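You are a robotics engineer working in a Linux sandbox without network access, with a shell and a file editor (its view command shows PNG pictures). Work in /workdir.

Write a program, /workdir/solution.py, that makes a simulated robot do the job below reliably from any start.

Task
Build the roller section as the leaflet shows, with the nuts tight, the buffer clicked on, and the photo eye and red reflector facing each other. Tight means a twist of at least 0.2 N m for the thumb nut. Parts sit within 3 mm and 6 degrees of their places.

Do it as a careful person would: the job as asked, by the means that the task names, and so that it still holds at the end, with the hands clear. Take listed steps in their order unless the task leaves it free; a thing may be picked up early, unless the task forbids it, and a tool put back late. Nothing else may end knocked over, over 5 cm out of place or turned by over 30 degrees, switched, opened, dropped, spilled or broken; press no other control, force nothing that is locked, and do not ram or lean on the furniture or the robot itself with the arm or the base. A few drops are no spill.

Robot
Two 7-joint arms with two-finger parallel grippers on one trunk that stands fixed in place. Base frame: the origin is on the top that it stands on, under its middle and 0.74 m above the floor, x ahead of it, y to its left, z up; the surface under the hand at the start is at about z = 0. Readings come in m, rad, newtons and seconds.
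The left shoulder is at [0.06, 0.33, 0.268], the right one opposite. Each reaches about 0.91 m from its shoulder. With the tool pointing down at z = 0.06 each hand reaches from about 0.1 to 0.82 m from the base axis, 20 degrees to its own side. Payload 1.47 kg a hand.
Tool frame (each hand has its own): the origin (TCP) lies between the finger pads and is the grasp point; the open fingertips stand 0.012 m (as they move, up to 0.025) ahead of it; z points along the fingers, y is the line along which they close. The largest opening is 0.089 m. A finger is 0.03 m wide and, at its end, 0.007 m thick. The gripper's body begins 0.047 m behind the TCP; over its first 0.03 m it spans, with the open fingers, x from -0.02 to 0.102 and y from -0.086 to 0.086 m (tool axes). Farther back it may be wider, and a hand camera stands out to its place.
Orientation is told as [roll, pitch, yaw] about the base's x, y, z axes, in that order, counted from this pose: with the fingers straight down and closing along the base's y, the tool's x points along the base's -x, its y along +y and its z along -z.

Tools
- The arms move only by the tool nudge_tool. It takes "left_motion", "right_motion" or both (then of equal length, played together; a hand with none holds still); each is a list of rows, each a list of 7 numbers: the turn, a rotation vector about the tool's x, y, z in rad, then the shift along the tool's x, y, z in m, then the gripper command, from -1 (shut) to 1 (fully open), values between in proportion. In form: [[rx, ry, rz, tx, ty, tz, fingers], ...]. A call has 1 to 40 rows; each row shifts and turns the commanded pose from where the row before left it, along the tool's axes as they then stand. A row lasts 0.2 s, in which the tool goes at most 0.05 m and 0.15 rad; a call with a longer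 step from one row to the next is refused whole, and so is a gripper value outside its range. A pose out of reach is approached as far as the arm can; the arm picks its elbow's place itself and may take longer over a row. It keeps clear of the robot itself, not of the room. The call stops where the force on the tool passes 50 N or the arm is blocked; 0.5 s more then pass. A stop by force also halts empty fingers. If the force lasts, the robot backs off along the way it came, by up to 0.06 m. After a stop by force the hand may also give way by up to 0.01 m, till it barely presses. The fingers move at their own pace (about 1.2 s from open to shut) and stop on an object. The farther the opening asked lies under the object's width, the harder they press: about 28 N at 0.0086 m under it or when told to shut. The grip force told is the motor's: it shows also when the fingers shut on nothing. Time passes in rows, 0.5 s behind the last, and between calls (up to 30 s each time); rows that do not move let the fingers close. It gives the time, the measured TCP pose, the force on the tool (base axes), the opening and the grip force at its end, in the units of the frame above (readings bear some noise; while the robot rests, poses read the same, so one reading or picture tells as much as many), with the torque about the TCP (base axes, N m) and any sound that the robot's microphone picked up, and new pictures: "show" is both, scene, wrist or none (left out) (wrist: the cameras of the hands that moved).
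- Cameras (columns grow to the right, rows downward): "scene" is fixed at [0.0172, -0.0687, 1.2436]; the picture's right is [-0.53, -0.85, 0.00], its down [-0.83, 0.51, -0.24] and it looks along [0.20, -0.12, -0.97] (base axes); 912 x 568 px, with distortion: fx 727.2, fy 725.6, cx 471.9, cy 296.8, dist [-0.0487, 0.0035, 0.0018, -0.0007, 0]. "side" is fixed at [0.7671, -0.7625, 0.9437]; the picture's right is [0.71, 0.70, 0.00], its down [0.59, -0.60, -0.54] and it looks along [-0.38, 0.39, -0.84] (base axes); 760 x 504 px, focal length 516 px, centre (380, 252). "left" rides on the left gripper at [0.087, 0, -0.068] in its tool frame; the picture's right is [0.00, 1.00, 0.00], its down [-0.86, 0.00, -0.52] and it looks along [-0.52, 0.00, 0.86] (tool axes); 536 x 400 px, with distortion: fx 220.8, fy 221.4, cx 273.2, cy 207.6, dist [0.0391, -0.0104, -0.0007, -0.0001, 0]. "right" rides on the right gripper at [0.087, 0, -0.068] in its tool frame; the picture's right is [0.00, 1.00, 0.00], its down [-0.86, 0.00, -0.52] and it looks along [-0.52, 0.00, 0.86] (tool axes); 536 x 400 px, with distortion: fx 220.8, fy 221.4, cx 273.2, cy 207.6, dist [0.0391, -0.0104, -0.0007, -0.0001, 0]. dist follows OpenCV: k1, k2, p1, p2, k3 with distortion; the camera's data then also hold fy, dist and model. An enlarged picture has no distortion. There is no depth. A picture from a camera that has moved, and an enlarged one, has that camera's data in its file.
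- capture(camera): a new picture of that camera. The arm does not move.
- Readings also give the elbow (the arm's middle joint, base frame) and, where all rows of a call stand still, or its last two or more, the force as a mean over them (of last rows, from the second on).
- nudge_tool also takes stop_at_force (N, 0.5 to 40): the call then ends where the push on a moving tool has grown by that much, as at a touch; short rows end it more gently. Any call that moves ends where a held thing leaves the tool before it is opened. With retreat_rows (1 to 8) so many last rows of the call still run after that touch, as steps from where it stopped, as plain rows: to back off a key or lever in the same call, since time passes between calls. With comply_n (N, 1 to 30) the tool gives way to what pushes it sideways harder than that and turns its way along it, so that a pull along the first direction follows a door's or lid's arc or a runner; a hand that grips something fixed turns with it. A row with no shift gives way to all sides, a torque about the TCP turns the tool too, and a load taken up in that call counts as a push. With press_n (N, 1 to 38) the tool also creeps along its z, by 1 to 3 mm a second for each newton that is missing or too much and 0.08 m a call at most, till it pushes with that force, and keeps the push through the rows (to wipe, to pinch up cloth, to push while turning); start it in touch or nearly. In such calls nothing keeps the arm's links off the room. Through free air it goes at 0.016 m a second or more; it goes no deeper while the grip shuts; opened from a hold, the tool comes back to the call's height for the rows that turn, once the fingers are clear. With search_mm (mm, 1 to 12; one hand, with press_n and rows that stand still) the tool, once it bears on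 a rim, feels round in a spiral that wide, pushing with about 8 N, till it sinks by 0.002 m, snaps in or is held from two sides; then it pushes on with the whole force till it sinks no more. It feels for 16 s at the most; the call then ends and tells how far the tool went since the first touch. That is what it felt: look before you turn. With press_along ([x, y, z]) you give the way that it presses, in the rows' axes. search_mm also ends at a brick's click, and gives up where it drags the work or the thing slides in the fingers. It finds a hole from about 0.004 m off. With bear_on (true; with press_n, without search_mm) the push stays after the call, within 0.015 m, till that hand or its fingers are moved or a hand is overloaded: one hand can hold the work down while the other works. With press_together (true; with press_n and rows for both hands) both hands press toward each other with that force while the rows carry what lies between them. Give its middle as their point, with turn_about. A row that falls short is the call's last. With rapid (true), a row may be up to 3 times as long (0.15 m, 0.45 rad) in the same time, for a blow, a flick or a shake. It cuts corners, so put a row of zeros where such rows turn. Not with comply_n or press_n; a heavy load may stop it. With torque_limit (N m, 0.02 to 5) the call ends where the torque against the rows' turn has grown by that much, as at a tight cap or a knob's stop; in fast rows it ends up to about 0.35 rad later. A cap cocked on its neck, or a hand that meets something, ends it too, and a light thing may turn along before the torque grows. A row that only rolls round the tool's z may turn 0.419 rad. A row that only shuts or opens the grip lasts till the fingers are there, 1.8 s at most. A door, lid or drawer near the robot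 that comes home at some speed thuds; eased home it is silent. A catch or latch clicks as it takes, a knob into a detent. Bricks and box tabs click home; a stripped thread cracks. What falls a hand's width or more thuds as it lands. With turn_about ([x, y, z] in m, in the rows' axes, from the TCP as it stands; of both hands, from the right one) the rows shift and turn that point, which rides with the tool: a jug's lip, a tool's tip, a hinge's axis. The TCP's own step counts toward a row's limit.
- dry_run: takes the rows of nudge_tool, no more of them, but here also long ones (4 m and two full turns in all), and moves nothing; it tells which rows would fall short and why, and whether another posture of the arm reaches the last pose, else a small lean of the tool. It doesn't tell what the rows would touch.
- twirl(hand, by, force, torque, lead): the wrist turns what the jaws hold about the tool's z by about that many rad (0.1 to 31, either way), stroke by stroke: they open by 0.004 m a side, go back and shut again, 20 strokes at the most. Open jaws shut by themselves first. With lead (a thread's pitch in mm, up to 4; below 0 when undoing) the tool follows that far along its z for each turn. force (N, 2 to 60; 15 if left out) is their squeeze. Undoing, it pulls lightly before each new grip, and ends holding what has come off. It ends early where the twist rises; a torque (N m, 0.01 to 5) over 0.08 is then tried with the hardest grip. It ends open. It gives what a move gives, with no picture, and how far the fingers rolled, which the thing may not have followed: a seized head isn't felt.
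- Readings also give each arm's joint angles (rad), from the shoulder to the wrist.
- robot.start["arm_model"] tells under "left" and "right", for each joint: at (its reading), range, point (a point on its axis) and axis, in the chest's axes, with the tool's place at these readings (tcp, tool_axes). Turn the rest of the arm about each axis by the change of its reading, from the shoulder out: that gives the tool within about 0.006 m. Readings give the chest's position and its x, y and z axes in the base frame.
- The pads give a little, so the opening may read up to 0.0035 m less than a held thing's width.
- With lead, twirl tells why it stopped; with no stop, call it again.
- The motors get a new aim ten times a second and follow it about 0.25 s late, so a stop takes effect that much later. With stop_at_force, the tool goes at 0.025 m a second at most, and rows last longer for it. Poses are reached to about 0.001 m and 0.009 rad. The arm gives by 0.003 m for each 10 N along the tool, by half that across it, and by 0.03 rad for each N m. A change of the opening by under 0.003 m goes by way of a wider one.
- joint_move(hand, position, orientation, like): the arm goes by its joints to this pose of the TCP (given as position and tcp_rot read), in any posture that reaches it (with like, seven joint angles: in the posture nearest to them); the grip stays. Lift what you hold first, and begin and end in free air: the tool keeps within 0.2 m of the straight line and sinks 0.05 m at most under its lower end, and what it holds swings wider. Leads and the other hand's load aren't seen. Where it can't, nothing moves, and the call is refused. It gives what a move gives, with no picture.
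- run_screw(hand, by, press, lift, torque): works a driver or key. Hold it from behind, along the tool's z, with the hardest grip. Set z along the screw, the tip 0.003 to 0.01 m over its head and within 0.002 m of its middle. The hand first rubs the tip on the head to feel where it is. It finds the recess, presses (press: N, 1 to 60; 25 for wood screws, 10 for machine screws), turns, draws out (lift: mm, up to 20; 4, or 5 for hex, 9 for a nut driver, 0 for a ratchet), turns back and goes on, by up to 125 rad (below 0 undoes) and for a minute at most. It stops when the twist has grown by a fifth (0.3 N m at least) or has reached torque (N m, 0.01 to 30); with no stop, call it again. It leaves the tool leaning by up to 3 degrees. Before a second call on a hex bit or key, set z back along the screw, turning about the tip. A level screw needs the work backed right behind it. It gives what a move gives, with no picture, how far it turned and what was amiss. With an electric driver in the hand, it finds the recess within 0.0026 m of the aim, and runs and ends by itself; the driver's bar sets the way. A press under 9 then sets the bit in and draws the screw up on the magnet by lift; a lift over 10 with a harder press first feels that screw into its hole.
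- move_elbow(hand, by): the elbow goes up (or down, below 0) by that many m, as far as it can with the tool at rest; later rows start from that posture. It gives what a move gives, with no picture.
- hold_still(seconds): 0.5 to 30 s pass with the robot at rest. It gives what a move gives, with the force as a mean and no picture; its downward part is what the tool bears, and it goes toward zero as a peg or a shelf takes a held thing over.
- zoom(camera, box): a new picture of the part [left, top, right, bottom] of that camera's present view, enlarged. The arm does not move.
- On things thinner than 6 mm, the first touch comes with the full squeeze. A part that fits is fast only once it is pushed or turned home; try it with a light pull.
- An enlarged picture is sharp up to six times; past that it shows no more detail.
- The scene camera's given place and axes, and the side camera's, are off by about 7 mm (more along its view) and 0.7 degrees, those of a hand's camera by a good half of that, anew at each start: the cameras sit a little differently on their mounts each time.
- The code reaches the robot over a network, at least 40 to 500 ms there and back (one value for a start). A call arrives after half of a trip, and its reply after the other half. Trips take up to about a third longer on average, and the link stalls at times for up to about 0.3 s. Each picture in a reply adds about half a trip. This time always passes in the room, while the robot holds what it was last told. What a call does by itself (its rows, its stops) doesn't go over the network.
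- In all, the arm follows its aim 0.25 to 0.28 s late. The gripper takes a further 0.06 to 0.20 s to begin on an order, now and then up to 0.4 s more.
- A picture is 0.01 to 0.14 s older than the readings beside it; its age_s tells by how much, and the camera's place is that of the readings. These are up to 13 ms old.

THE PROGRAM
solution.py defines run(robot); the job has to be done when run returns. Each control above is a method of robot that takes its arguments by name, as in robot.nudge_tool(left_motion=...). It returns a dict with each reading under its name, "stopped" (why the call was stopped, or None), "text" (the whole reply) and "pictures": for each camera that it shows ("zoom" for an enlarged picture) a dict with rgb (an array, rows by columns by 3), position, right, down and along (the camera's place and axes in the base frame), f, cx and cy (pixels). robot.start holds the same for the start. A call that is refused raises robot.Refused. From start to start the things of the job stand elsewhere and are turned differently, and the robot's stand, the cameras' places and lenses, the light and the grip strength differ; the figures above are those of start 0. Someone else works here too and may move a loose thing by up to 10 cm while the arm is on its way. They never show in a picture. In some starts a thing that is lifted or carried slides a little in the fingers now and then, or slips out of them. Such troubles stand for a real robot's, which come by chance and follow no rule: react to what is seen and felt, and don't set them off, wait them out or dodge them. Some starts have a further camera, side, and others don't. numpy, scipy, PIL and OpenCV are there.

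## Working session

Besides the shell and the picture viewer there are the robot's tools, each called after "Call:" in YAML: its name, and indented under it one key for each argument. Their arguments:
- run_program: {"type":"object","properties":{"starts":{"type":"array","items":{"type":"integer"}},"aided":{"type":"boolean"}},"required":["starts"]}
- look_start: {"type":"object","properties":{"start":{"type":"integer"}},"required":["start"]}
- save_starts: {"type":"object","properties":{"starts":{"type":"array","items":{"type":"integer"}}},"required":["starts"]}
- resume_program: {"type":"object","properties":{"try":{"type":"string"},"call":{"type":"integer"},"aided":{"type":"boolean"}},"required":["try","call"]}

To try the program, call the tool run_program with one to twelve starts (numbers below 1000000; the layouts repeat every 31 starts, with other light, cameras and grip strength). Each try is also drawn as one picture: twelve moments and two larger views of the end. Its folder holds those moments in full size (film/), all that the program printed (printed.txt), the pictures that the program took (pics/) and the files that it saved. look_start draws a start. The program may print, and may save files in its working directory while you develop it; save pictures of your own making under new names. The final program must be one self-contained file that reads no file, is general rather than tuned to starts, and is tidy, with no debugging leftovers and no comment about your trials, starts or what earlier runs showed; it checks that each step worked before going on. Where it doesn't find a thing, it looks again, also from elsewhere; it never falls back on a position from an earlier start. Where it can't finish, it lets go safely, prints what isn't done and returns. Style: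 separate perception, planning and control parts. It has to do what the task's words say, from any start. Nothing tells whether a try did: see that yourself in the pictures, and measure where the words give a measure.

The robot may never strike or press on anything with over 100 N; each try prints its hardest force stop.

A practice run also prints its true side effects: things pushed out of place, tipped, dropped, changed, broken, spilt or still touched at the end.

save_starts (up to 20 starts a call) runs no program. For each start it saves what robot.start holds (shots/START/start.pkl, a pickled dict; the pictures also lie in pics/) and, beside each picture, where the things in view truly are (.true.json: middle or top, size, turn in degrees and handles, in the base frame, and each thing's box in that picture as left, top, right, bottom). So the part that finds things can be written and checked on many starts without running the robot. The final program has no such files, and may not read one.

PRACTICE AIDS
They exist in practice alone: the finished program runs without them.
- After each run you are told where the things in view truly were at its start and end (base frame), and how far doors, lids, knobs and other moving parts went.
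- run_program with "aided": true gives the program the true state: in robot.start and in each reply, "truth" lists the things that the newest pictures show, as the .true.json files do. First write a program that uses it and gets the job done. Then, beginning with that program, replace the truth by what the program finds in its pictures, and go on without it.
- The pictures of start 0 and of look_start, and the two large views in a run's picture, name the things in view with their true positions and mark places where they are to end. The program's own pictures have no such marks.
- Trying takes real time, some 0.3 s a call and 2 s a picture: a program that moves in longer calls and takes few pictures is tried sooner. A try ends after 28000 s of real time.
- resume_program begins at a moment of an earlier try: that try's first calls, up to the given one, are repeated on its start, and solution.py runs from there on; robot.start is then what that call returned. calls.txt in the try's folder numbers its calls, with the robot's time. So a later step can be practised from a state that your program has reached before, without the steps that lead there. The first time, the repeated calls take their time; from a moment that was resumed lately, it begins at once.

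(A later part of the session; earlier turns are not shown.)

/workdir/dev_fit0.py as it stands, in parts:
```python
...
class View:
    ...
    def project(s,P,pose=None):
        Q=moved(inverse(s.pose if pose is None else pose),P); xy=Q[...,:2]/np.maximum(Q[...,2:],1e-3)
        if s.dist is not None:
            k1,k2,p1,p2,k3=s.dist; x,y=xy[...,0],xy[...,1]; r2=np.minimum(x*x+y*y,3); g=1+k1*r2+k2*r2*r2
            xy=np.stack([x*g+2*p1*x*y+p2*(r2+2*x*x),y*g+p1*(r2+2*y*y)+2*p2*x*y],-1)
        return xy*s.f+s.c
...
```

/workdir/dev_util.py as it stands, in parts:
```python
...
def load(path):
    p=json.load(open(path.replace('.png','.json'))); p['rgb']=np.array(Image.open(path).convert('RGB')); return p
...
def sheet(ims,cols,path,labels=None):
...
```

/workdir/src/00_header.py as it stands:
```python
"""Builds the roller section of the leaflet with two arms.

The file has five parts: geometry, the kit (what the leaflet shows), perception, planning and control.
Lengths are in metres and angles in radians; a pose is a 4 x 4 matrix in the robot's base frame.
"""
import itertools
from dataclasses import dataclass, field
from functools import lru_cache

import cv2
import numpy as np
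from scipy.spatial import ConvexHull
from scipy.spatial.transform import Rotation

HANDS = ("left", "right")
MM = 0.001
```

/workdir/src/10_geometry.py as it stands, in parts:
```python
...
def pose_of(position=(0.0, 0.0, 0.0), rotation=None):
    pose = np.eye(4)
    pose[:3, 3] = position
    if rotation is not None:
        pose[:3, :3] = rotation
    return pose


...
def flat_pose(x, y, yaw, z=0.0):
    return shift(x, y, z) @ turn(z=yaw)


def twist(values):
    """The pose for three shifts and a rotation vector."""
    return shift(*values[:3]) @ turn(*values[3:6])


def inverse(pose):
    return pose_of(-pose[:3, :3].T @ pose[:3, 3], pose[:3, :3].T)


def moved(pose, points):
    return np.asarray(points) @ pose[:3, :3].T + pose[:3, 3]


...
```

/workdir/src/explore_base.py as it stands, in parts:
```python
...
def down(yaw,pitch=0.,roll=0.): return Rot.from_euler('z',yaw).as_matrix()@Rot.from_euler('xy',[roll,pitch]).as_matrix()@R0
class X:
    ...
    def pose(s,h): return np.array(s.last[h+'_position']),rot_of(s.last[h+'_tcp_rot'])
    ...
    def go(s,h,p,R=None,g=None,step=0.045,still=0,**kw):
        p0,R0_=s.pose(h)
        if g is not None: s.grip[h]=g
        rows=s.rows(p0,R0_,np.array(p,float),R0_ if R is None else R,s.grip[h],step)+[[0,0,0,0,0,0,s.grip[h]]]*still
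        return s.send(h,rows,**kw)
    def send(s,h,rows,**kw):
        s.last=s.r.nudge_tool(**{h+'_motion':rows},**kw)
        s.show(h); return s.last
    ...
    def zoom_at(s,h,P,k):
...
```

```bash
cd /workdir; cat > /tmp/c.py <<'E'
exec(open('dev_fit0.py').read())
import pickle,glob
from dev_util import load,sheet
np.set_printoptions(precision=1,suppress=True,linewidth=180)
x=pickle.load(open('/tmp/y_cam.pkl','rb'))
fs=sorted(glob.glob('runs/005_start5/pics/*_zoom.png')); V={}
for i,f in enumerate(fs):
    v=View(load(f)); h=0 if i<8 else 1
    if i<12:
        y=x[6+16*h:22+16*h]; v.pose=twist(y[10:16])@v.given@twist(y[:6]); v.c=v.c+y[6:8]*v.f[0]/220.8; v.f=v.f*(1+y[8:10])
    V[i+1]=v
def ray(v,uv): return v.pose[:3,:3]@np.array([*((np.array(uv)-v.c)/v.f),1])
def bp(i,uv,z):
    v=V[i]; d=ray(v,uv); o=v.pose[:3,3]; return (o+d*(z*MM-o[2])/d[2])*1000
def tri(i,a,j,b):
    d1,d2=ray(V[i],a),ray(V[j],b); o1,o2=V[i].pose[:3,3],V[j].pose[:3,3]
    s=np.linalg.lstsq(np.column_stack([d1,-d2]),o2-o1,rcond=None)[0]; return (o1+s[0]*d1+o2+s[1]*d2)*500
def rect(i,c,yaw,z,w,h,res=0.1):
    u,t=np.meshgrid(np.arange(-w/2,w/2,res),np.arange(h/2,-h/2,-res))
    m=V[i].project(moved(flat_pose(c[0]*MM,c[1]*MM,np.radians(yaw)),np.dstack([u,t,u*0+z])*MM)).astype(np.float32)
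    im=cv2.remap(V[i].rgb,m[...,0],m[...,1],cv2.INTER_CUBIC); im=((im/255.)**0.7*255).astype(np.uint8)
    for a in range(-100,100,5):
        X=int((a+w/2)/res);Y=int((h/2-a)/res); cv2.line(im,(X,0),(X,8 if a%10 else 16),(255,0,0),1); cv2.line(im,(0,Y),(8 if a%10 else 16,Y),(255,0,0),1)
    return im
if __name__=='__main__':
    print('buffer',tri(1,(406,100),2,(413,165)),tri(1,(325,344),2,(319,299)),tri(1,(234,324),2,(238,288)),tri(1,(302,78),2,(304,155)),'legs',tri(1,(300,51),2,(304,83)),tri(1,(399,73),2,(410,98)))
    print('stop holes',bp(3,(374,218),62),bp(3,(189,331),62),'dia',np.linalg.norm(bp(3,(356,218),62)-bp(3,(393,218),62)))
    print('roller body',bp(4,(110,204),22),bp(4,(436,199),22),'axle',bp(4,(78,205),22),bp(4,(469,199),22),'d',bp(4,(92,196),22)-bp(4,(92,215),22))
    for z in (10,12,14): print('nut',z,bp(5,(293,249),z),bp(5,(211,259),z)-bp(5,(378,240),z),bp(5,(287,179),z),bp(5,(281,143),0),'hole',bp(5,(270,249),z)-bp(5,(317,249),z))
    print('sleeve outer',[bp(6,(a-1072,b-396),56) for a,b in((1339,607),(1428,659),(1367,733),(1276,685))],'inner',[bp(6,(a-1072,b-396),56) for a,b in((1352,641),(1393,665),(1364,703),(1323,680))])
    print('rail hole',bp(10,(266,112),36),'d',bp(10,(245,112),36)-bp(10,(287,112),36),'end',bp(10,(263,46),36),'seam',bp(10,(269,178),36),'slot top',bp(10,(272,227),36),bp(10,(275,297),36))
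    print('bar hole',bp(12,(266,135),18),'d',bp(12,(243,135),18)-bp(12,(290,135),18),'end',bp(12,(268,58),18))
    e=bp(13,(485,285),22); r=bp(14,(496,268),22)
    ims=[rect(11,bp(11,(200,190),30),183,36,110,40,0.13),rect(13,e,-25,22,50,40,0.13),rect(14,r,-165,22,50,40,0.13)]
    sheet([ims[0],np.hstack(ims[1:])],1,'pics/m1.png')
E
./py /tmp/c.py
```

```text
buffer [408.8 464.   18.6] [478.6 447.9  18.9] [472.4 424.5  18.3] [403.  440.5  19.8] legs [404.4 440.9  -0.2] [410.1 465.1  -0.3]
stop holes [221.6 412.4  62. ] [271.6 415.7  62. ] dia 7.743722978832225
roller body [389.2 212.7  22. ] [386.2 340.8  22. ] axle [389.8 200.1  22. ] [386.1 353.7  22. ] d [-8.8  1.4  0. ]
nut 10 [230.5 101.7  10. ] [  3.9 -27.2   0. ] [217.3 100.6  10. ] [216.2  99.7   0. ] hole [ 0.  -7.7  0. ]
nut 12 [229.2 101.7  12. ] [  3.8 -26.9   0. ] [216.1 100.5  12. ] [216.2  99.7   0. ] hole [ 0.  -7.6  0. ]
nut 14 [227.9 101.6  14. ] [  3.8 -26.6   0. ] [215.  100.5  14. ] [216.2  99.7   0. ] hole [ 0.  -7.5  0. ]
sleeve outer [array([233.8, -29.3,  56. ]), array([251.5, -22.5,  56. ]), array([259. , -40.5,  56. ]), array([240.7, -47.8,  56. ])] inner [array([240.8, -31.4,  56. ]), array([249.1, -28.3,  56. ]), array([253. , -37.1,  56. ]), array([244.6, -40.3,  56. ])]
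rail hole [ 242.9 -296.2   36. ] d [ 0.  -8.2  0. ] end [ 230.2 -296.8   36. ] seam [ 255.9 -295.6   36. ] slot top [ 265.7 -295.    36. ] [ 279.8 -294.4   36. ]
bar hole [ 219.2 -394.8   18. ] d [-0. -8.  0.] end [ 206.2 -394.5   18. ]
```

View /workdir/pics/m1.png

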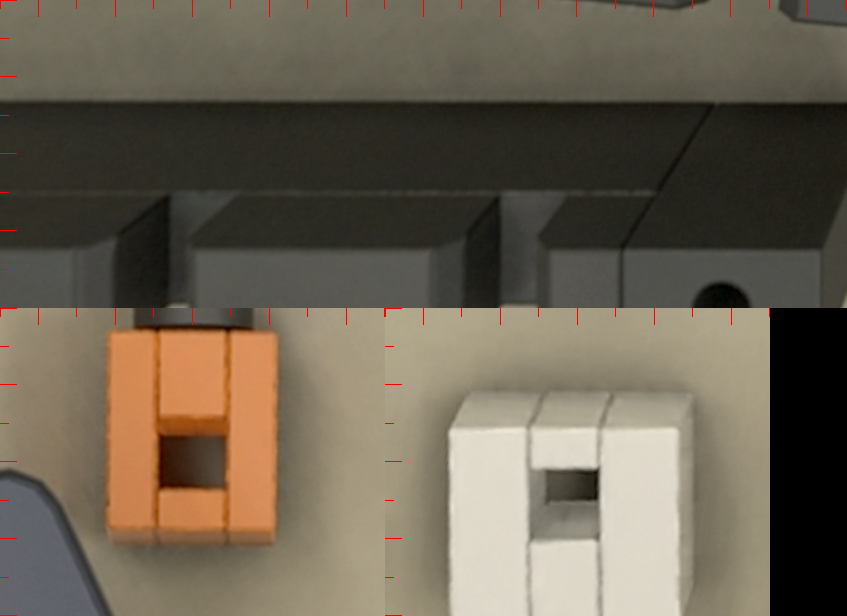

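```bash
cd /workdir; cat > /tmp/a.py <<'E'
import pickle,numpy as np
np.set_printoptions(precision=2,suppress=True,linewidth=180)
L=pickle.load(open('runs/006_start5/log.pkl','rb'))[:26:2]
for h,l,_ in L:
    p=np.array(l[h+'_position']); az=np.arctan2(p[1]-0.33,p[0]-0.06)
    print(p,np.array(l[h+'_tcp_rot']),'az %.2f'%az,np.array(l[h+'_joint angles']),l.get(h+" joints allow a turn about the tool's z of"))
for n in (2,27,4,3,11,12,23,25):
    s=pickle.load(open(f'shots/{n}/start.pkl','rb'))
    print(n,np.array(s['left_position']),np.array(s['left_joint angles']),np.array(s['right_position']),np.array(s['right_joint angles']))
print({k:v for k,v in s['arm_model'].items() if k not in('left','right')})
from dev_util import *
ims=[load(f'shots/{n}/pics/000_side.png')['rgb'] for n in (2,9,25,30)]
sheet(ims,2,'pics/m1.png',(2,9,25,30))
E
./py /tmp/a.py
```

```text
[ 0.29 -0.05  0.31] [0. 0. 0.] az -1.02 [ 1.2  -0.13 -0.17  1.94 -0.02  1.33 -2.1 ] [0.873, -5.061]
[ 0.43 -0.05  0.34] [0.   0.45 0.  ] az -0.80 [ 0.81  0.59 -0.29  0.92  0.43  2.02 -2.48] [0.524, -5.76]
[ 0.36 -0.02  0.21] [-0.  -0.  -0.5] az -0.85 [ 1.13 -0.01 -0.27  2.12 -0.    1.03 -2.78] [0.175, -5.76]
[ 0.37 -0.09  0.33] [-0.   0.2  0.7] az -0.94 [ 1.09  0.15 -0.27  1.58  0.24  1.43 -1.65] [1.396, -4.712]
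[ 0.42 -0.04  0.34] [0.01 0.45 1.5 ] az -0.79 [ 0.99 -0.09 -0.33  1.92  0.4   1.08 -1.14] [1.92, -4.189]
[ 0.41 -0.04  0.34] [-0.01  0.45  2.31] az -0.81 [ 0.97 -0.22 -0.15  2.11 -0.04  0.79  0.  ] [3.142, -3.142]
[ 0.4  -0.05  0.34] [0.01 0.5  3.1 ] az -0.84 [ 0.84 -0.15  0.15  2.02 -0.45  1.01  1.13] [4.189, -1.92]
[ 0.45 -0.02  0.34] [ 0.    0.3  -2.39] az -0.74 [ 0.76  0.16  0.12  1.56 -0.32  1.45  1.68] [4.712, -1.396]
[0.42 0.08 0.31] [ 0.    0.   -1.58] az -0.60 [ 0.61 -0.14 -0.01  1.96 -0.01  1.33  2.16] [5.236, -0.873]
[0.42 0.16 0.19] [-0.01 -0.2  -1.58] az -0.45 [ 0.59 -0.24 -0.23  2.41  0.17  0.9   1.83] [5.76, -1.222]
[0.41 0.05 0.22] [0.  0.4 3.1] az -0.67 [ 0.76 -0.25  0.    2.44 -0.41  0.69  1.  ] [4.189, -2.094]
[ 0.42 -0.04  0.34] [-0.    0.45  1.5 ] az -0.79 [ 1.24 -0.1  -0.56  1.93  0.36  1.06 -1.1 ] [1.92, -4.189]
[ 0.43 -0.05  0.34] [0.01 0.45 0.  ] az -0.79 [ 0.92  0.6  -0.48  0.93  0.52  2.05 -2.53] [0.524, -5.76]
2 [0.07 0.73 0.3 ] [-1.51 -0.27 -0.03  2.11 -0.01  1.3   1.6 ] [0.46 0.08 0.28] [ 0.72  0.32  0.1   1.48 -0.03  1.35 -2.32]
27 [0.07 0.73 0.31] [-1.51 -0.27 -0.03  2.08 -0.01  1.33  1.6 ] [0.39 0.02 0.36] [ 0.73  0.02  0.08  1.64 -0.    1.49 -2.33]
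4 [0.31 0.65 0.29] [-0.56 -0.28 -0.31  2.15 -0.09  1.26  2.31] [ 0.38 -0.07  0.36] [ 0.71 -0.21 -0.04  1.9  -0.01  1.46 -2.47]
3 [0.42 0.49 0.28] [-1.07 -0.36  0.58  2.19  0.2   1.26  2.55] [ 0.46 -0.02  0.35] [ 0.44  0.12  0.24  1.54 -0.03  1.48 -2.46]
11 [0.45 0.43 0.32] [-0.45 -0.25  0.17  2.05  0.04  1.34  2.85] [ 0.39 -0.06  0.33] [ 0.67 -0.19  0.02  1.96  0.    1.38 -2.46]
12 [ 0.39 -0.03  0.3 ] [ 0.76  0.04  0.08  1.77 -0.    1.32 -2.3 ] [ 0.36 -0.53  0.34] [-0.96 -0.43  0.29  2.12  0.12  1.44  2.43]
23 [0.55 0.01 0.27] [ 0.2   0.39  0.48  1.44 -0.18  1.35 -2.45] [ 0.41 -0.43  0.34] [-1.07 -0.49  0.61  2.1   0.27  1.46  2.59]
25 [0.34 0.19 0.34] [ 1.09 -0.64 -0.45  2.23 -0.26  1.5  -2.4 ] [ 0.38 -0.09  0.35] [ 0.81 -0.27 -0.14  1.96 -0.04  1.45 -2.47]
{}
```

View /workdir/pics/m1.png

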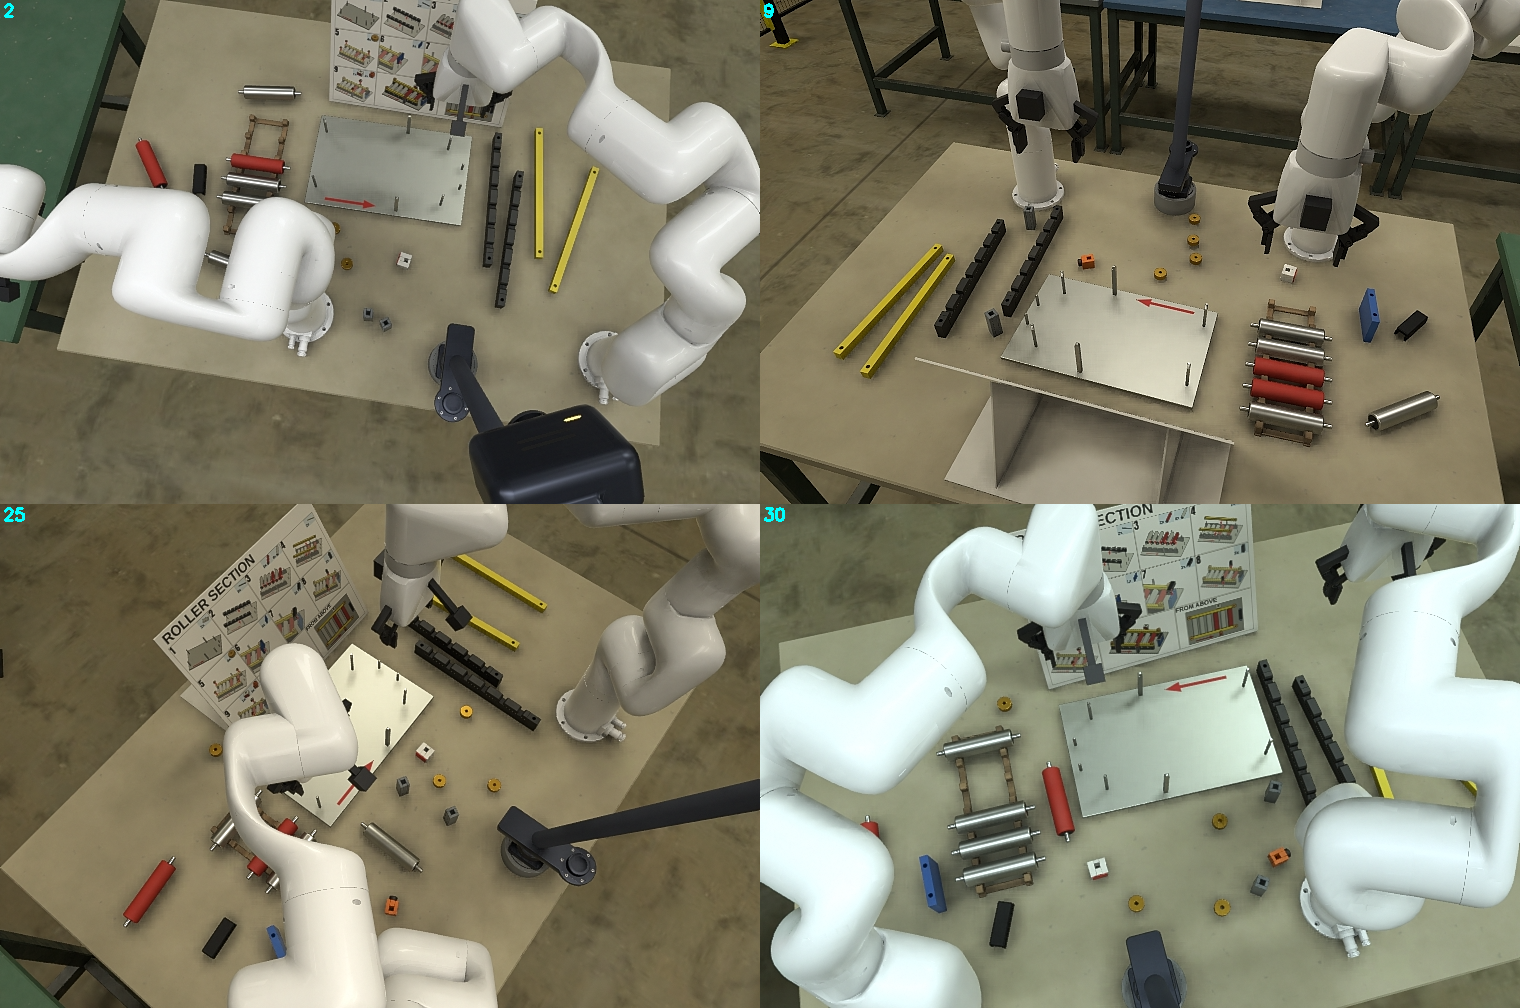

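```bash
cd /workdir; cat src/explore_base.py > solution.py; cat >> solution.py <<'E'
import pickle
def run(robot):
    x=X(robot); log=[]
    def look(h,P,d,yaw,pitch=0,k=2):
        R=down(yaw,pitch); P=np.array(P)
        p=P-R@(np.array([0.087,0,-0.068])+d*np.array([-0.517,0,0.856]))
        x.go(h,p,R,still=2); z=x.zoom_at(h,P,k); log.append((h,dict(x.last),z['pictures']['zoom']))
    x.go('right',[0.38,-0.3,0.25],down(-np.pi/2))
    look('left',[0.68,0.0,0.13],0.5,0,-0.3,1.6)   #0 leaflet
    look('left',[0.33,0.275,0.01],0.3,0.8,0.3,1.6)  #1 rack
    look('left',[0.42,0.275,0.01],0.25,1.5,-0.2,3)  #2 rack
    x.go('left',[0.3,0.2,0.3],down(3.0))
    look('left',[0.0,0.0,0.1],0.4,3.4,-0.4,1.8)  #3 stand
    look('left',[0.0,0.0,0.1],0.42,4.4,-0.4,1.8)  #4 stand
    x.go('left',[0.38,0.2,0.3],down(4.7))
    for g in (1,-0.15,-1):
        x.send('right',[[0,0,0,0,0,0,g]]*3); x.grip['right']=g
        look('left',[0.38,-0.3,0.285],0.45,4.712,-1.03,3.4)  #5,6,7
    x.go('right',[0.38,-0.3,0.25],down(0))
    look('left',[0.38,-0.3,0.35],0.45,4.712,-1.03,2.2)  #8
    x.go('left',[0.38,0.25,0.3],down(4.7))
    x.go('right',[0.42,-0.05,0.15],down(0)); x.go('right',[0.42,-0.05,0.045])
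    x.send('right',[[0,0,0,0,0,0.001,-1]]*20,stop_at_force=3); x.send('right',[[0,0,0,0,0,0,-1]]*3)
    for i in range(4): x.send('right',[[0,0,0,0,0,0.001,-1]]+[[0,0,0,0,0,0,-1]]*3)
    x.go('right',[0.42,-0.05,0.15]); x.go('right',[0.27,-0.16,0.15]); x.go('right',[0.27,-0.16,0.037])
    x.send('right',[[0,0,0,0,0,0.005,-1]]*5,stop_at_force=3); x.send('right',[[0,0,0,0,0,0,-1]]*3)
    print(x.last['text'])
    x.go('right',[0.27,-0.16,0.15])
    for e in log: e[1].pop('pictures',None)
    pickle.dump(log,open('log.pkl','wb'))
E
```

```text
(no output)
```

Call:
run_program:
  starts: [5]

```text
start 5: the program ran to its end; ended at 63 s after 40 calls; force stops 0; side effects: none; picture: runs/007_start5/film.png
truly, at the start (base frame, m): conveyor bed plate middle [0.421, -0.048, 0.046], turned -84.0 degrees; slotted side rail middle [0.388, -0.289, 0.018], turned 3.0 degrees; guide bar middle [0.365, -0.399, 0.009], turned -2.0 degrees; slotted side rail middle [0.358, -0.348, 0.018], turned -3.0 degrees; guide bar middle [0.548, -0.479, 0.009], turned -8.0 degrees; steel roller middle [0.202, 0.272, 0.022], turned -88.0 degrees; steel roller middle [0.295, 0.274, 0.022], turned -88.0 degrees; steel roller middle [0.645, 0.364, 0.016], turned -9.0 degrees; red rubber roller middle [0.308, 0.481, 0.016], turned -178.0 degrees; steel roller middle [0.249, 0.273, 0.022], turned -88.0 degrees; red rubber roller middle [0.388, 0.277, 0.022], turned -88.0 degrees; end stop middle [0.247, 0.414, 0.031], turned -86.0 degrees; post sleeve middle [0.247, -0.035, 0.028], turned 22.0 degrees; post sleeve middle [0.133, -0.121, 0.028], turned -32.0 degrees; photo eye middle [0.096, 0.033, 0.011], turned -25.0 degrees; reflector middle [0.091, 0.222, 0.011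], turned -165.0 degrees
truly, at the end (base frame, m): conveyor bed plate middle [0.421, -0.048, 0.046], turned -84.0 degrees; slotted side rail middle [0.388, -0.289, 0.018], turned 3.0 degrees; guide bar middle [0.365, -0.399, 0.009], turned -2.0 degrees; slotted side rail middle [0.358, -0.348, 0.018], turned -3.0 degrees; guide bar middle [0.548, -0.479, 0.009], turned -8.0 degrees; steel roller middle [0.202, 0.272, 0.022], turned -88.0 degrees; steel roller middle [0.295, 0.274, 0.022], turned -88.0 degrees; steel roller middle [0.645, 0.364, 0.016], turned -9.0 degrees; red rubber roller middle [0.308, 0.481, 0.016], turned -178.0 degrees; steel roller middle [0.249, 0.273, 0.022], turned -88.0 degrees; red rubber roller middle [0.388, 0.277, 0.022], turned -88.0 degrees; end stop middle [0.247, 0.414, 0.031], turned -86.0 degrees; post sleeve middle [0.247, -0.035, 0.028], turned 22.0 degrees; post sleeve middle [0.133, -0.121, 0.028], turned -32.0 degrees; photo eye middle [0.096, 0.033, 0.011], turned -25.0 degrees; reflector middle [0.091, 0.222, 0.011], turned -165.0 degrees
ow 16 (right hand): the force on the tool changed by as much as was asked; the commanded pose now lies on the row's line, as far along as the tool got 
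 right t 48.7 [0.4191, -0.0493, 0.0345] [-0.004, -0.004, 0.005] F [-0.2, 0.7, -0.3] T [0.0, -0.04, -0.01] op 0.0001 22.2  
 right t 50.1 [0.4201, -0.0496, 0.0345] [-0.004, -0.004, 0.005] F [-1.9, -0.4, 3.2] T [-0.02, 0.03, 0.04] op 0.0001 22.0  
 right t 51.6 [0.4202, -0.0496, 0.0345] [-0.004, -0.002, 0.007] F [-2.2, -1.0, 4.8] T [0.0, 0.13, 0.03] op 0.0001 21.5  
 right t 53.1 [0.4202, -0.0496, 0.0344] [-0.004, -0.002, 0.007] F [-4.3, -1.4, 8.5] T [-0.04, 0.14, 0.06] op 0.0001 21.8  
 right t 54.5 [0.4202, -0.0496, 0.0344] [-0.004, 0.0, 0.007] F [-4.4, -3.2, 11.2] T [-0.03, 0.14, 0.03] op 0.0001 21.9  
 right t 55.8 [0.4192, -0.0491, 0.1462] [-0.004, -0.007, 0.005] F [-0.7, 0.2, 0.4] T [0.02, -0.01, -0.01] op 0.0001 22.9  
 right t 57.5 [0.2702, -0.161, 0.1501] [0.0, -0.009, 0.005] F [-0.6, -0.3, 0.3] T [0.0, 0.0, -0.01] op 0.0001 22.6  
 right t 58.8 [0.2711, -0.1617, 0.0382] [-0.007, -0.002, 0.005] F [0.4, -0.5, -0.6] T [0.01, -0.03, -0.02] op 0.0001 21.6  
 right t 60.4 [0.2704, -0.1605, 0.0247] [-0.003, -0.004, 0.005] F [0.8, -0.2, 0.3] T [0.05, -0.04, 0.01] op 0.0001 22.2 stopped in row 5 (right hand): the force on the tool changed by as much as was asked; the commanded pose now lies on the row's line, as far along as the tool got 
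 right t 61.6 [0.2703, -0.1606, 0.0247] [-0.003, -0.006, 0.005] F [1.4, -0.3, 0.3] T [0.01, 0.04, 0.01] op 0.0001 22.0  
t: 61.6
left_position: [0.381, 0.2483, 0.3003]
left_tcp_rot: [-0.002, -0.003, -1.578]
left_ft_force: [-0.3, -0.1, 0.1]
left_mean force: [-0.11, -0.09, -0.13]
left_torque: [0.01, -0.02, 0.0]
left_opening: 0.0889
left_grasp_force: 0.1
left_joint angles: [0.824, -0.572, -0.447, 2.299, -0.237, 1.375, 2.053]
left_elbow: [-0.0037, 0.4325, 0.5412]
right_position: [0.2703, -0.1606, 0.0247]
right_tcp_rot: [-0.003, -0.006, 0.005]
right_ft_force: [1.4, -0.3, 0.3]
right_mean force: [0.06, 0.55, 0.48]
right_torque: [0.01, 0.04, 0.01]
right_opening: 0.0001
right_grasp_force: 22.0
right_joint angles: [1.604, -0.293, -1.1, 2.922, -0.665, 0.44, -2.007]
right_elbow: [0.111, -0.3903, 0.5567]
right joints allow a turn about the tool's z of: [5.585, -1.396]
chest position: [-0.0, 0.0, 0.2679]
chest axes: [[1.0, 0.0, 0.0], [0.0, 1.0, 0.0], [0.0, 0.0, 1.0]]
 right t 62.9 [0.2701, -0.1597, 0.1509] [0.0, -0.009, 0.007] F [-0.6, -0.5, -0.2] T [-0.05, 0.02, -0.02] op 0.0001 22.5
```

```bash
cd /workdir; cat > /tmp/a.py <<'E'
from dev_util import *
L=pickle.load(open('runs/007_start5/log.pkl','rb'))
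sheet([((e[2]['rgb']/255.)**0.75*255) for e in L],3,'pics/m1.png',range(9))
E
./py /tmp/a.py; grep -n "t 5[0-9]\.\|t 6[0-9]\.\|t 7" runs/007_start5/printed.txt | cut -c1-220 | head -16
```

```text
3: left t 7.9 [0.322, 0.2663, 0.2068] [-0.008, 0.3, 0.794] F [0.0, 0.4, 0.5] T [0.05, -0.01, 0.01] op 0.0889 0.0  
22: right t 50.1 [0.4201, -0.0496, 0.0345] [-0.004, -0.004, 0.005] F [-1.9, -0.4, 3.2] T [-0.02, 0.03, 0.04] op 0.0001 22.0  
23: right t 51.6 [0.4202, -0.0496, 0.0345] [-0.004, -0.002, 0.007] F [-2.2, -1.0, 4.8] T [0.0, 0.13, 0.03] op 0.0001 21.5  
24: right t 53.1 [0.4202, -0.0496, 0.0344] [-0.004, -0.002, 0.007] F [-4.3, -1.4, 8.5] T [-0.04, 0.14, 0.06] op 0.0001 21.8  
25: right t 54.5 [0.4202, -0.0496, 0.0344] [-0.004, 0.0, 0.007] F [-4.4, -3.2, 11.2] T [-0.03, 0.14, 0.03] op 0.0001 21.9  
26: right t 55.8 [0.4192, -0.0491, 0.1462] [-0.004, -0.007, 0.005] F [-0.7, 0.2, 0.4] T [0.02, -0.01, -0.01] op 0.0001 22.9  
27: right t 57.5 [0.2702, -0.161, 0.1501] [0.0, -0.009, 0.005] F [-0.6, -0.3, 0.3] T [0.0, 0.0, -0.01] op 0.0001 22.6  
28: right t 58.8 [0.2711, -0.1617, 0.0382] [-0.007, -0.002, 0.005] F [0.4, -0.5, -0.6] T [0.01, -0.03, -0.02] op 0.0001 21.6  
29: right t 60.4 [0.2704, -0.1605, 0.0247] [-0.003, -0.004, 0.005] F [0.8, -0.2, 0.3] T [0.05, -0.04, 0.01] op 0.0001 22.2 stopped in row 5 (right hand): the force on the tool changed by as much as was asked; the command
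30: right t 61.6 [0.2703, -0.1606, 0.0247] [-0.003, -0.006, 0.005] F [1.4, -0.3, 0.3] T [0.01, 0.04, 0.01] op 0.0001 22.0  
53: right t 62.9 [0.2701, -0.1597, 0.1509] [0.0, -0.009, 0.007] F [-0.6, -0.5, -0.2] T [-0.05, 0.02, -0.02] op 0.0001 22.5  
```

View /workdir/pics/m1.png

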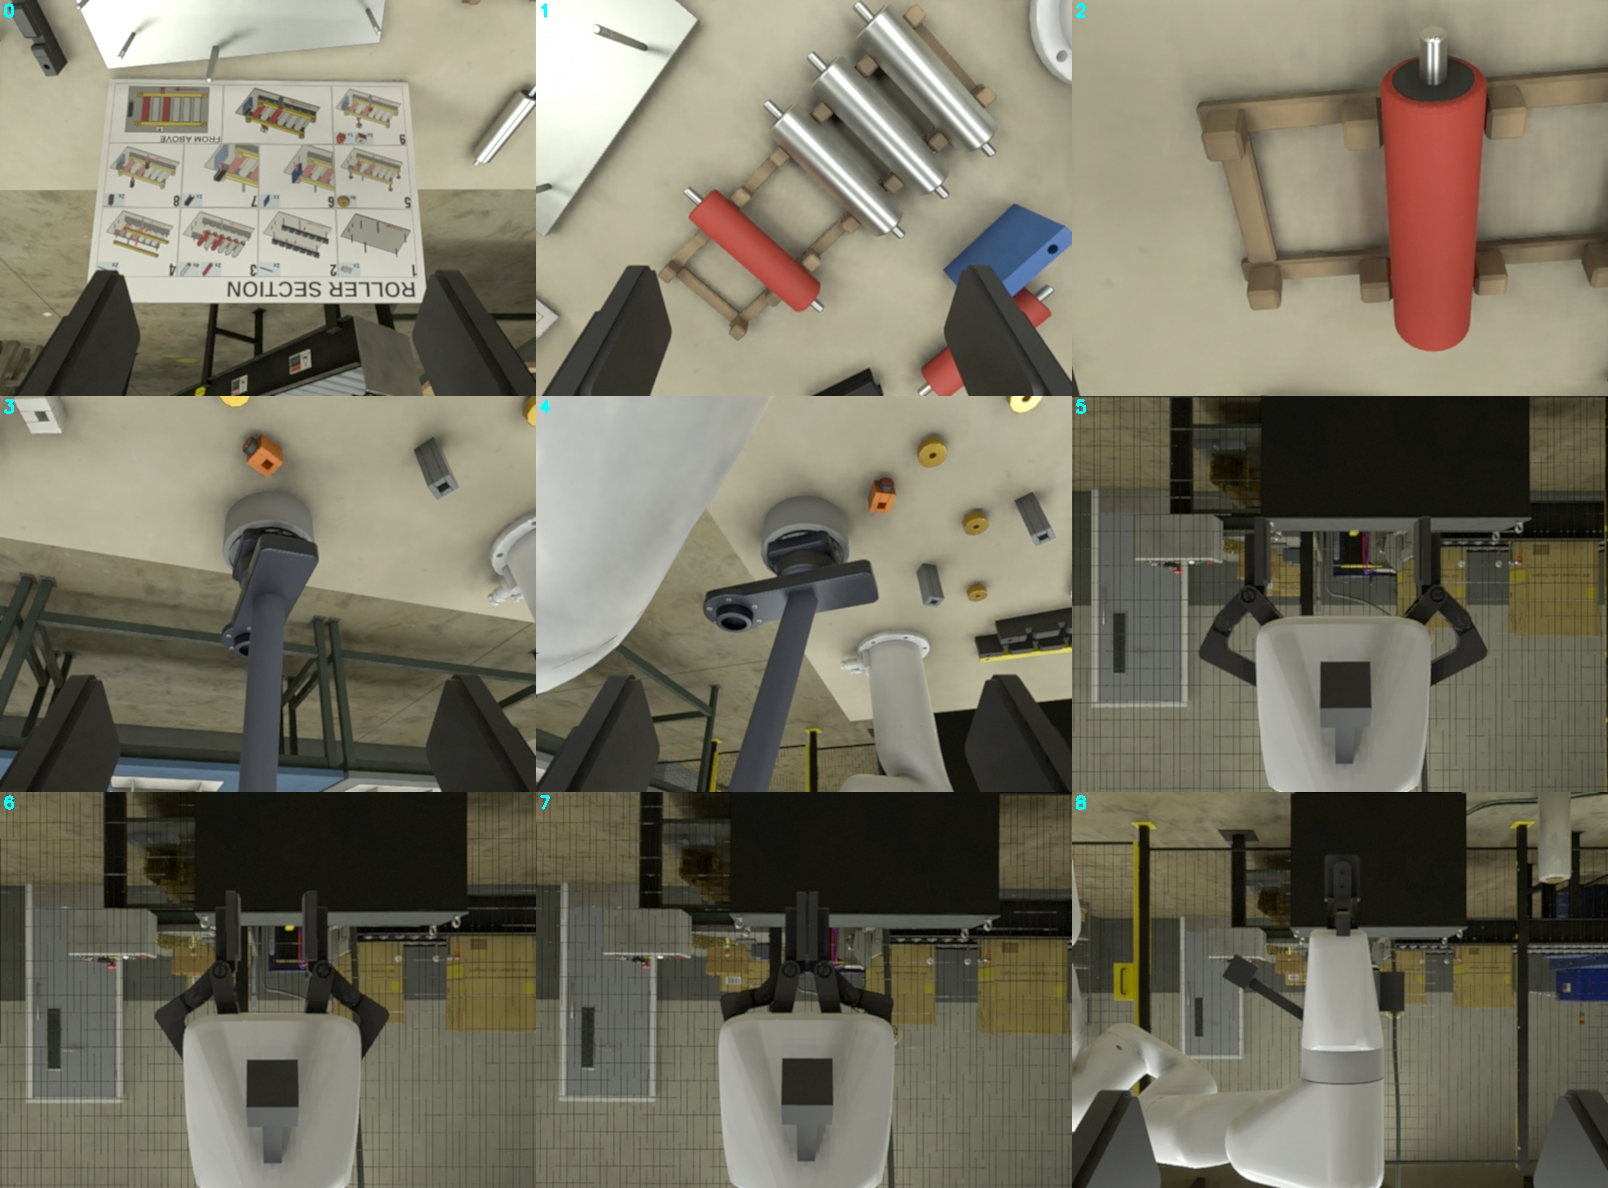

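```bash
cd /workdir; cat > /tmp/d.py <<'E'
exec(open('/tmp/c.py').read().split("if __name__")[0])
L=pickle.load(open('runs/007_start5/log.pkl','rb'))
for i,e in enumerate(L):
    v=View(e[2]); y=x[6:22]; v.pose=twist(y[10:16])@v.given@twist(y[:6]); v.c=v.c+y[6:8]*v.f[0]/220.8; v.f=v.f*(1+y[8:10]); V[100+i]=v
print('bracket front top corners',tri(103,(318,147),104,(340,203)),tri(103,(261,141),104,(334,166)),'pole foot',tri(103,(268,203),104,(264,197)),'rear boss',tri(103,(242,250),104,(198,221)))
print('drum foot',bp(103,(269,93),0),bp(104,(270,99),0))
for uv in [(225,135),(313,132)]: print('drum side',bp(103,uv,40))
for uv in [(262,370)]:
    for du in(-21,16):
        v=V[103]; d=ray(v,(uv[0]+du,uv[1])); o=v.pose[:3,3]; print('pole',(o+d*(-o[0]/d[0]))*1000)
v=View(load('runs/003_start5/pics/002_zoom.png')); V[200]=v
c=[tri(100,a,200,b) for a,b in(((110,80),(765,567)),((408,82),(93,504)),((426,302),(46,36)))]
print('leaflet',c,np.linalg.norm(c[0]-c[1]),np.linalg.norm(c[2]-c[1]))
print('rack pegs top',[bp(102,uv,z) for z in (22,) for uv in((148,143),(190,297),(286,135),(435,125),(302,290),(419,281))],'foot',[bp(102,uv,6) for uv in((126,103),(170,263),(250,97),(250,120),(250,252),(250,271))])
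print('peg h',tri(102,(148,143),101,(202,334)),tri(102,(190,297),101,(202,334)),tri(102,(148,143),101,(131,274)))
print('bar z',tri(102,(126,103),101,(130,265)))
# gripper profile
for k,pts in((105,[(182,121),(196,121),(174,134),(174,189),(163,198),(128,254),(184,290),(186,226),(186,330)]),(106,[(226,99),(240,99),(217,113),(217,168),(208,176),(155,222),(184,266)])):
    v=V[k]; l=L[k-100][1]; T=pose_of(l['right_position'],Rotation.from_euler('xyz',l['right_tcp_rot']).as_matrix()@np.diag([-1.,1,-1])); out=[]
    for uv in pts:
        o=moved(inverse(T),v.pose[:3,3]); d=T[:3,:3].T@ray(v,uv); out.append((o+d*(0.007-o[0])/d[0])[1:]*1000)
    print(l['right_opening'],np.array(out).round(1).tolist())
v=V[108]; l=L[8][1]; T=pose_of(l['right_position'],Rotation.from_euler('xyz',l['right_tcp_rot']).as_matrix()@np.diag([-1.,1,-1])); out=[]
for uv in [(253,63),(288,63),(240,140),(295,140),(229,258),(312,258),(307,181),(332,181),(332,218),(152,182),(166,163),(184,176),(312,390),(155,350)]:
    o=moved(inverse(T),v.pose[:3,3]); d=T[:3,:3].T@ray(v,uv); out.append((o+d*(0.0-o[1])/d[1])[[0,2]]*1000)
print(np.array(out).round(0).tolist())
E
./py /tmp/d.py
```

```text
bracket front top corners [ 72.2 -26.4  96.6] [73.3 27.1 96. ] pole foot [-6.7  0.3 98.3] rear boss [-74.8  11.5 119.6]
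drum foot [49.2 12.7  0. ] [15.4 46.6  0. ]
drum side [17.2 51.3 40. ]
drum side [ 43.7 -35.   40. ]
pole [  0.   23.7 262.7]
pole [  0.   -5.1 261.1]
leaflet [array([ 577.8, -231. ,  -14.9]), array([566. , 190.8,  19.9]), array([721.9, 191.8, 266. ])] 423.3864718196716 291.2844701019651
rack pegs top [array([458.2, 236.1,  22. ]), array([455.8, 315.4,  22. ]), array([412.8, 236.2,  22. ]), array([364.7, 235.8,  22. ]), array([409.9, 314.6,  22. ]), array([362.9, 312.6,  22. ])] foot [array([466.7, 230.5,   6. ]), array([465. , 311.7,   6. ]), array([424.3, 231.2,   6. ]), array([425.1, 240.7,   6. ]), array([430.6, 307.5,   6. ]), array([431.6, 319.4,   6. ])]
peg h [504.5 341.9 -88.9] [457.5 321.2  17.9] [459.3 239.2  17.7]
bar z [467.7 234.8  -2.3]
0.0887 [[-52.9, 13.6], [-44.5, 13.6], [-57.7, 5.9], [-57.8, -26.9], [-64.3, -32.2], [-85.3, -65.5], [-52.0, -87.1], [-50.7, -49.0], [-50.9, -110.9]]
0.0381 [[-26.6, 25.9], [-18.4, 25.8], [-31.9, 17.7], [-32.1, -14.5], [-37.4, -19.2], [-68.6, -46.0], [-51.7, -71.9]]
[[15.0, 26.0], [-17.0, 26.0], [28.0, -44.0], [-23.0, -45.0], [38.0, -153.0], [-38.0, -154.0], [-34.0, -83.0], [-57.0, -83.0], [-57.0, -117.0], [109.0, -83.0], [96.0, -65.0], [79.0, -77.0], [-38.0, -276.0], [107.0, -237.0]]
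```

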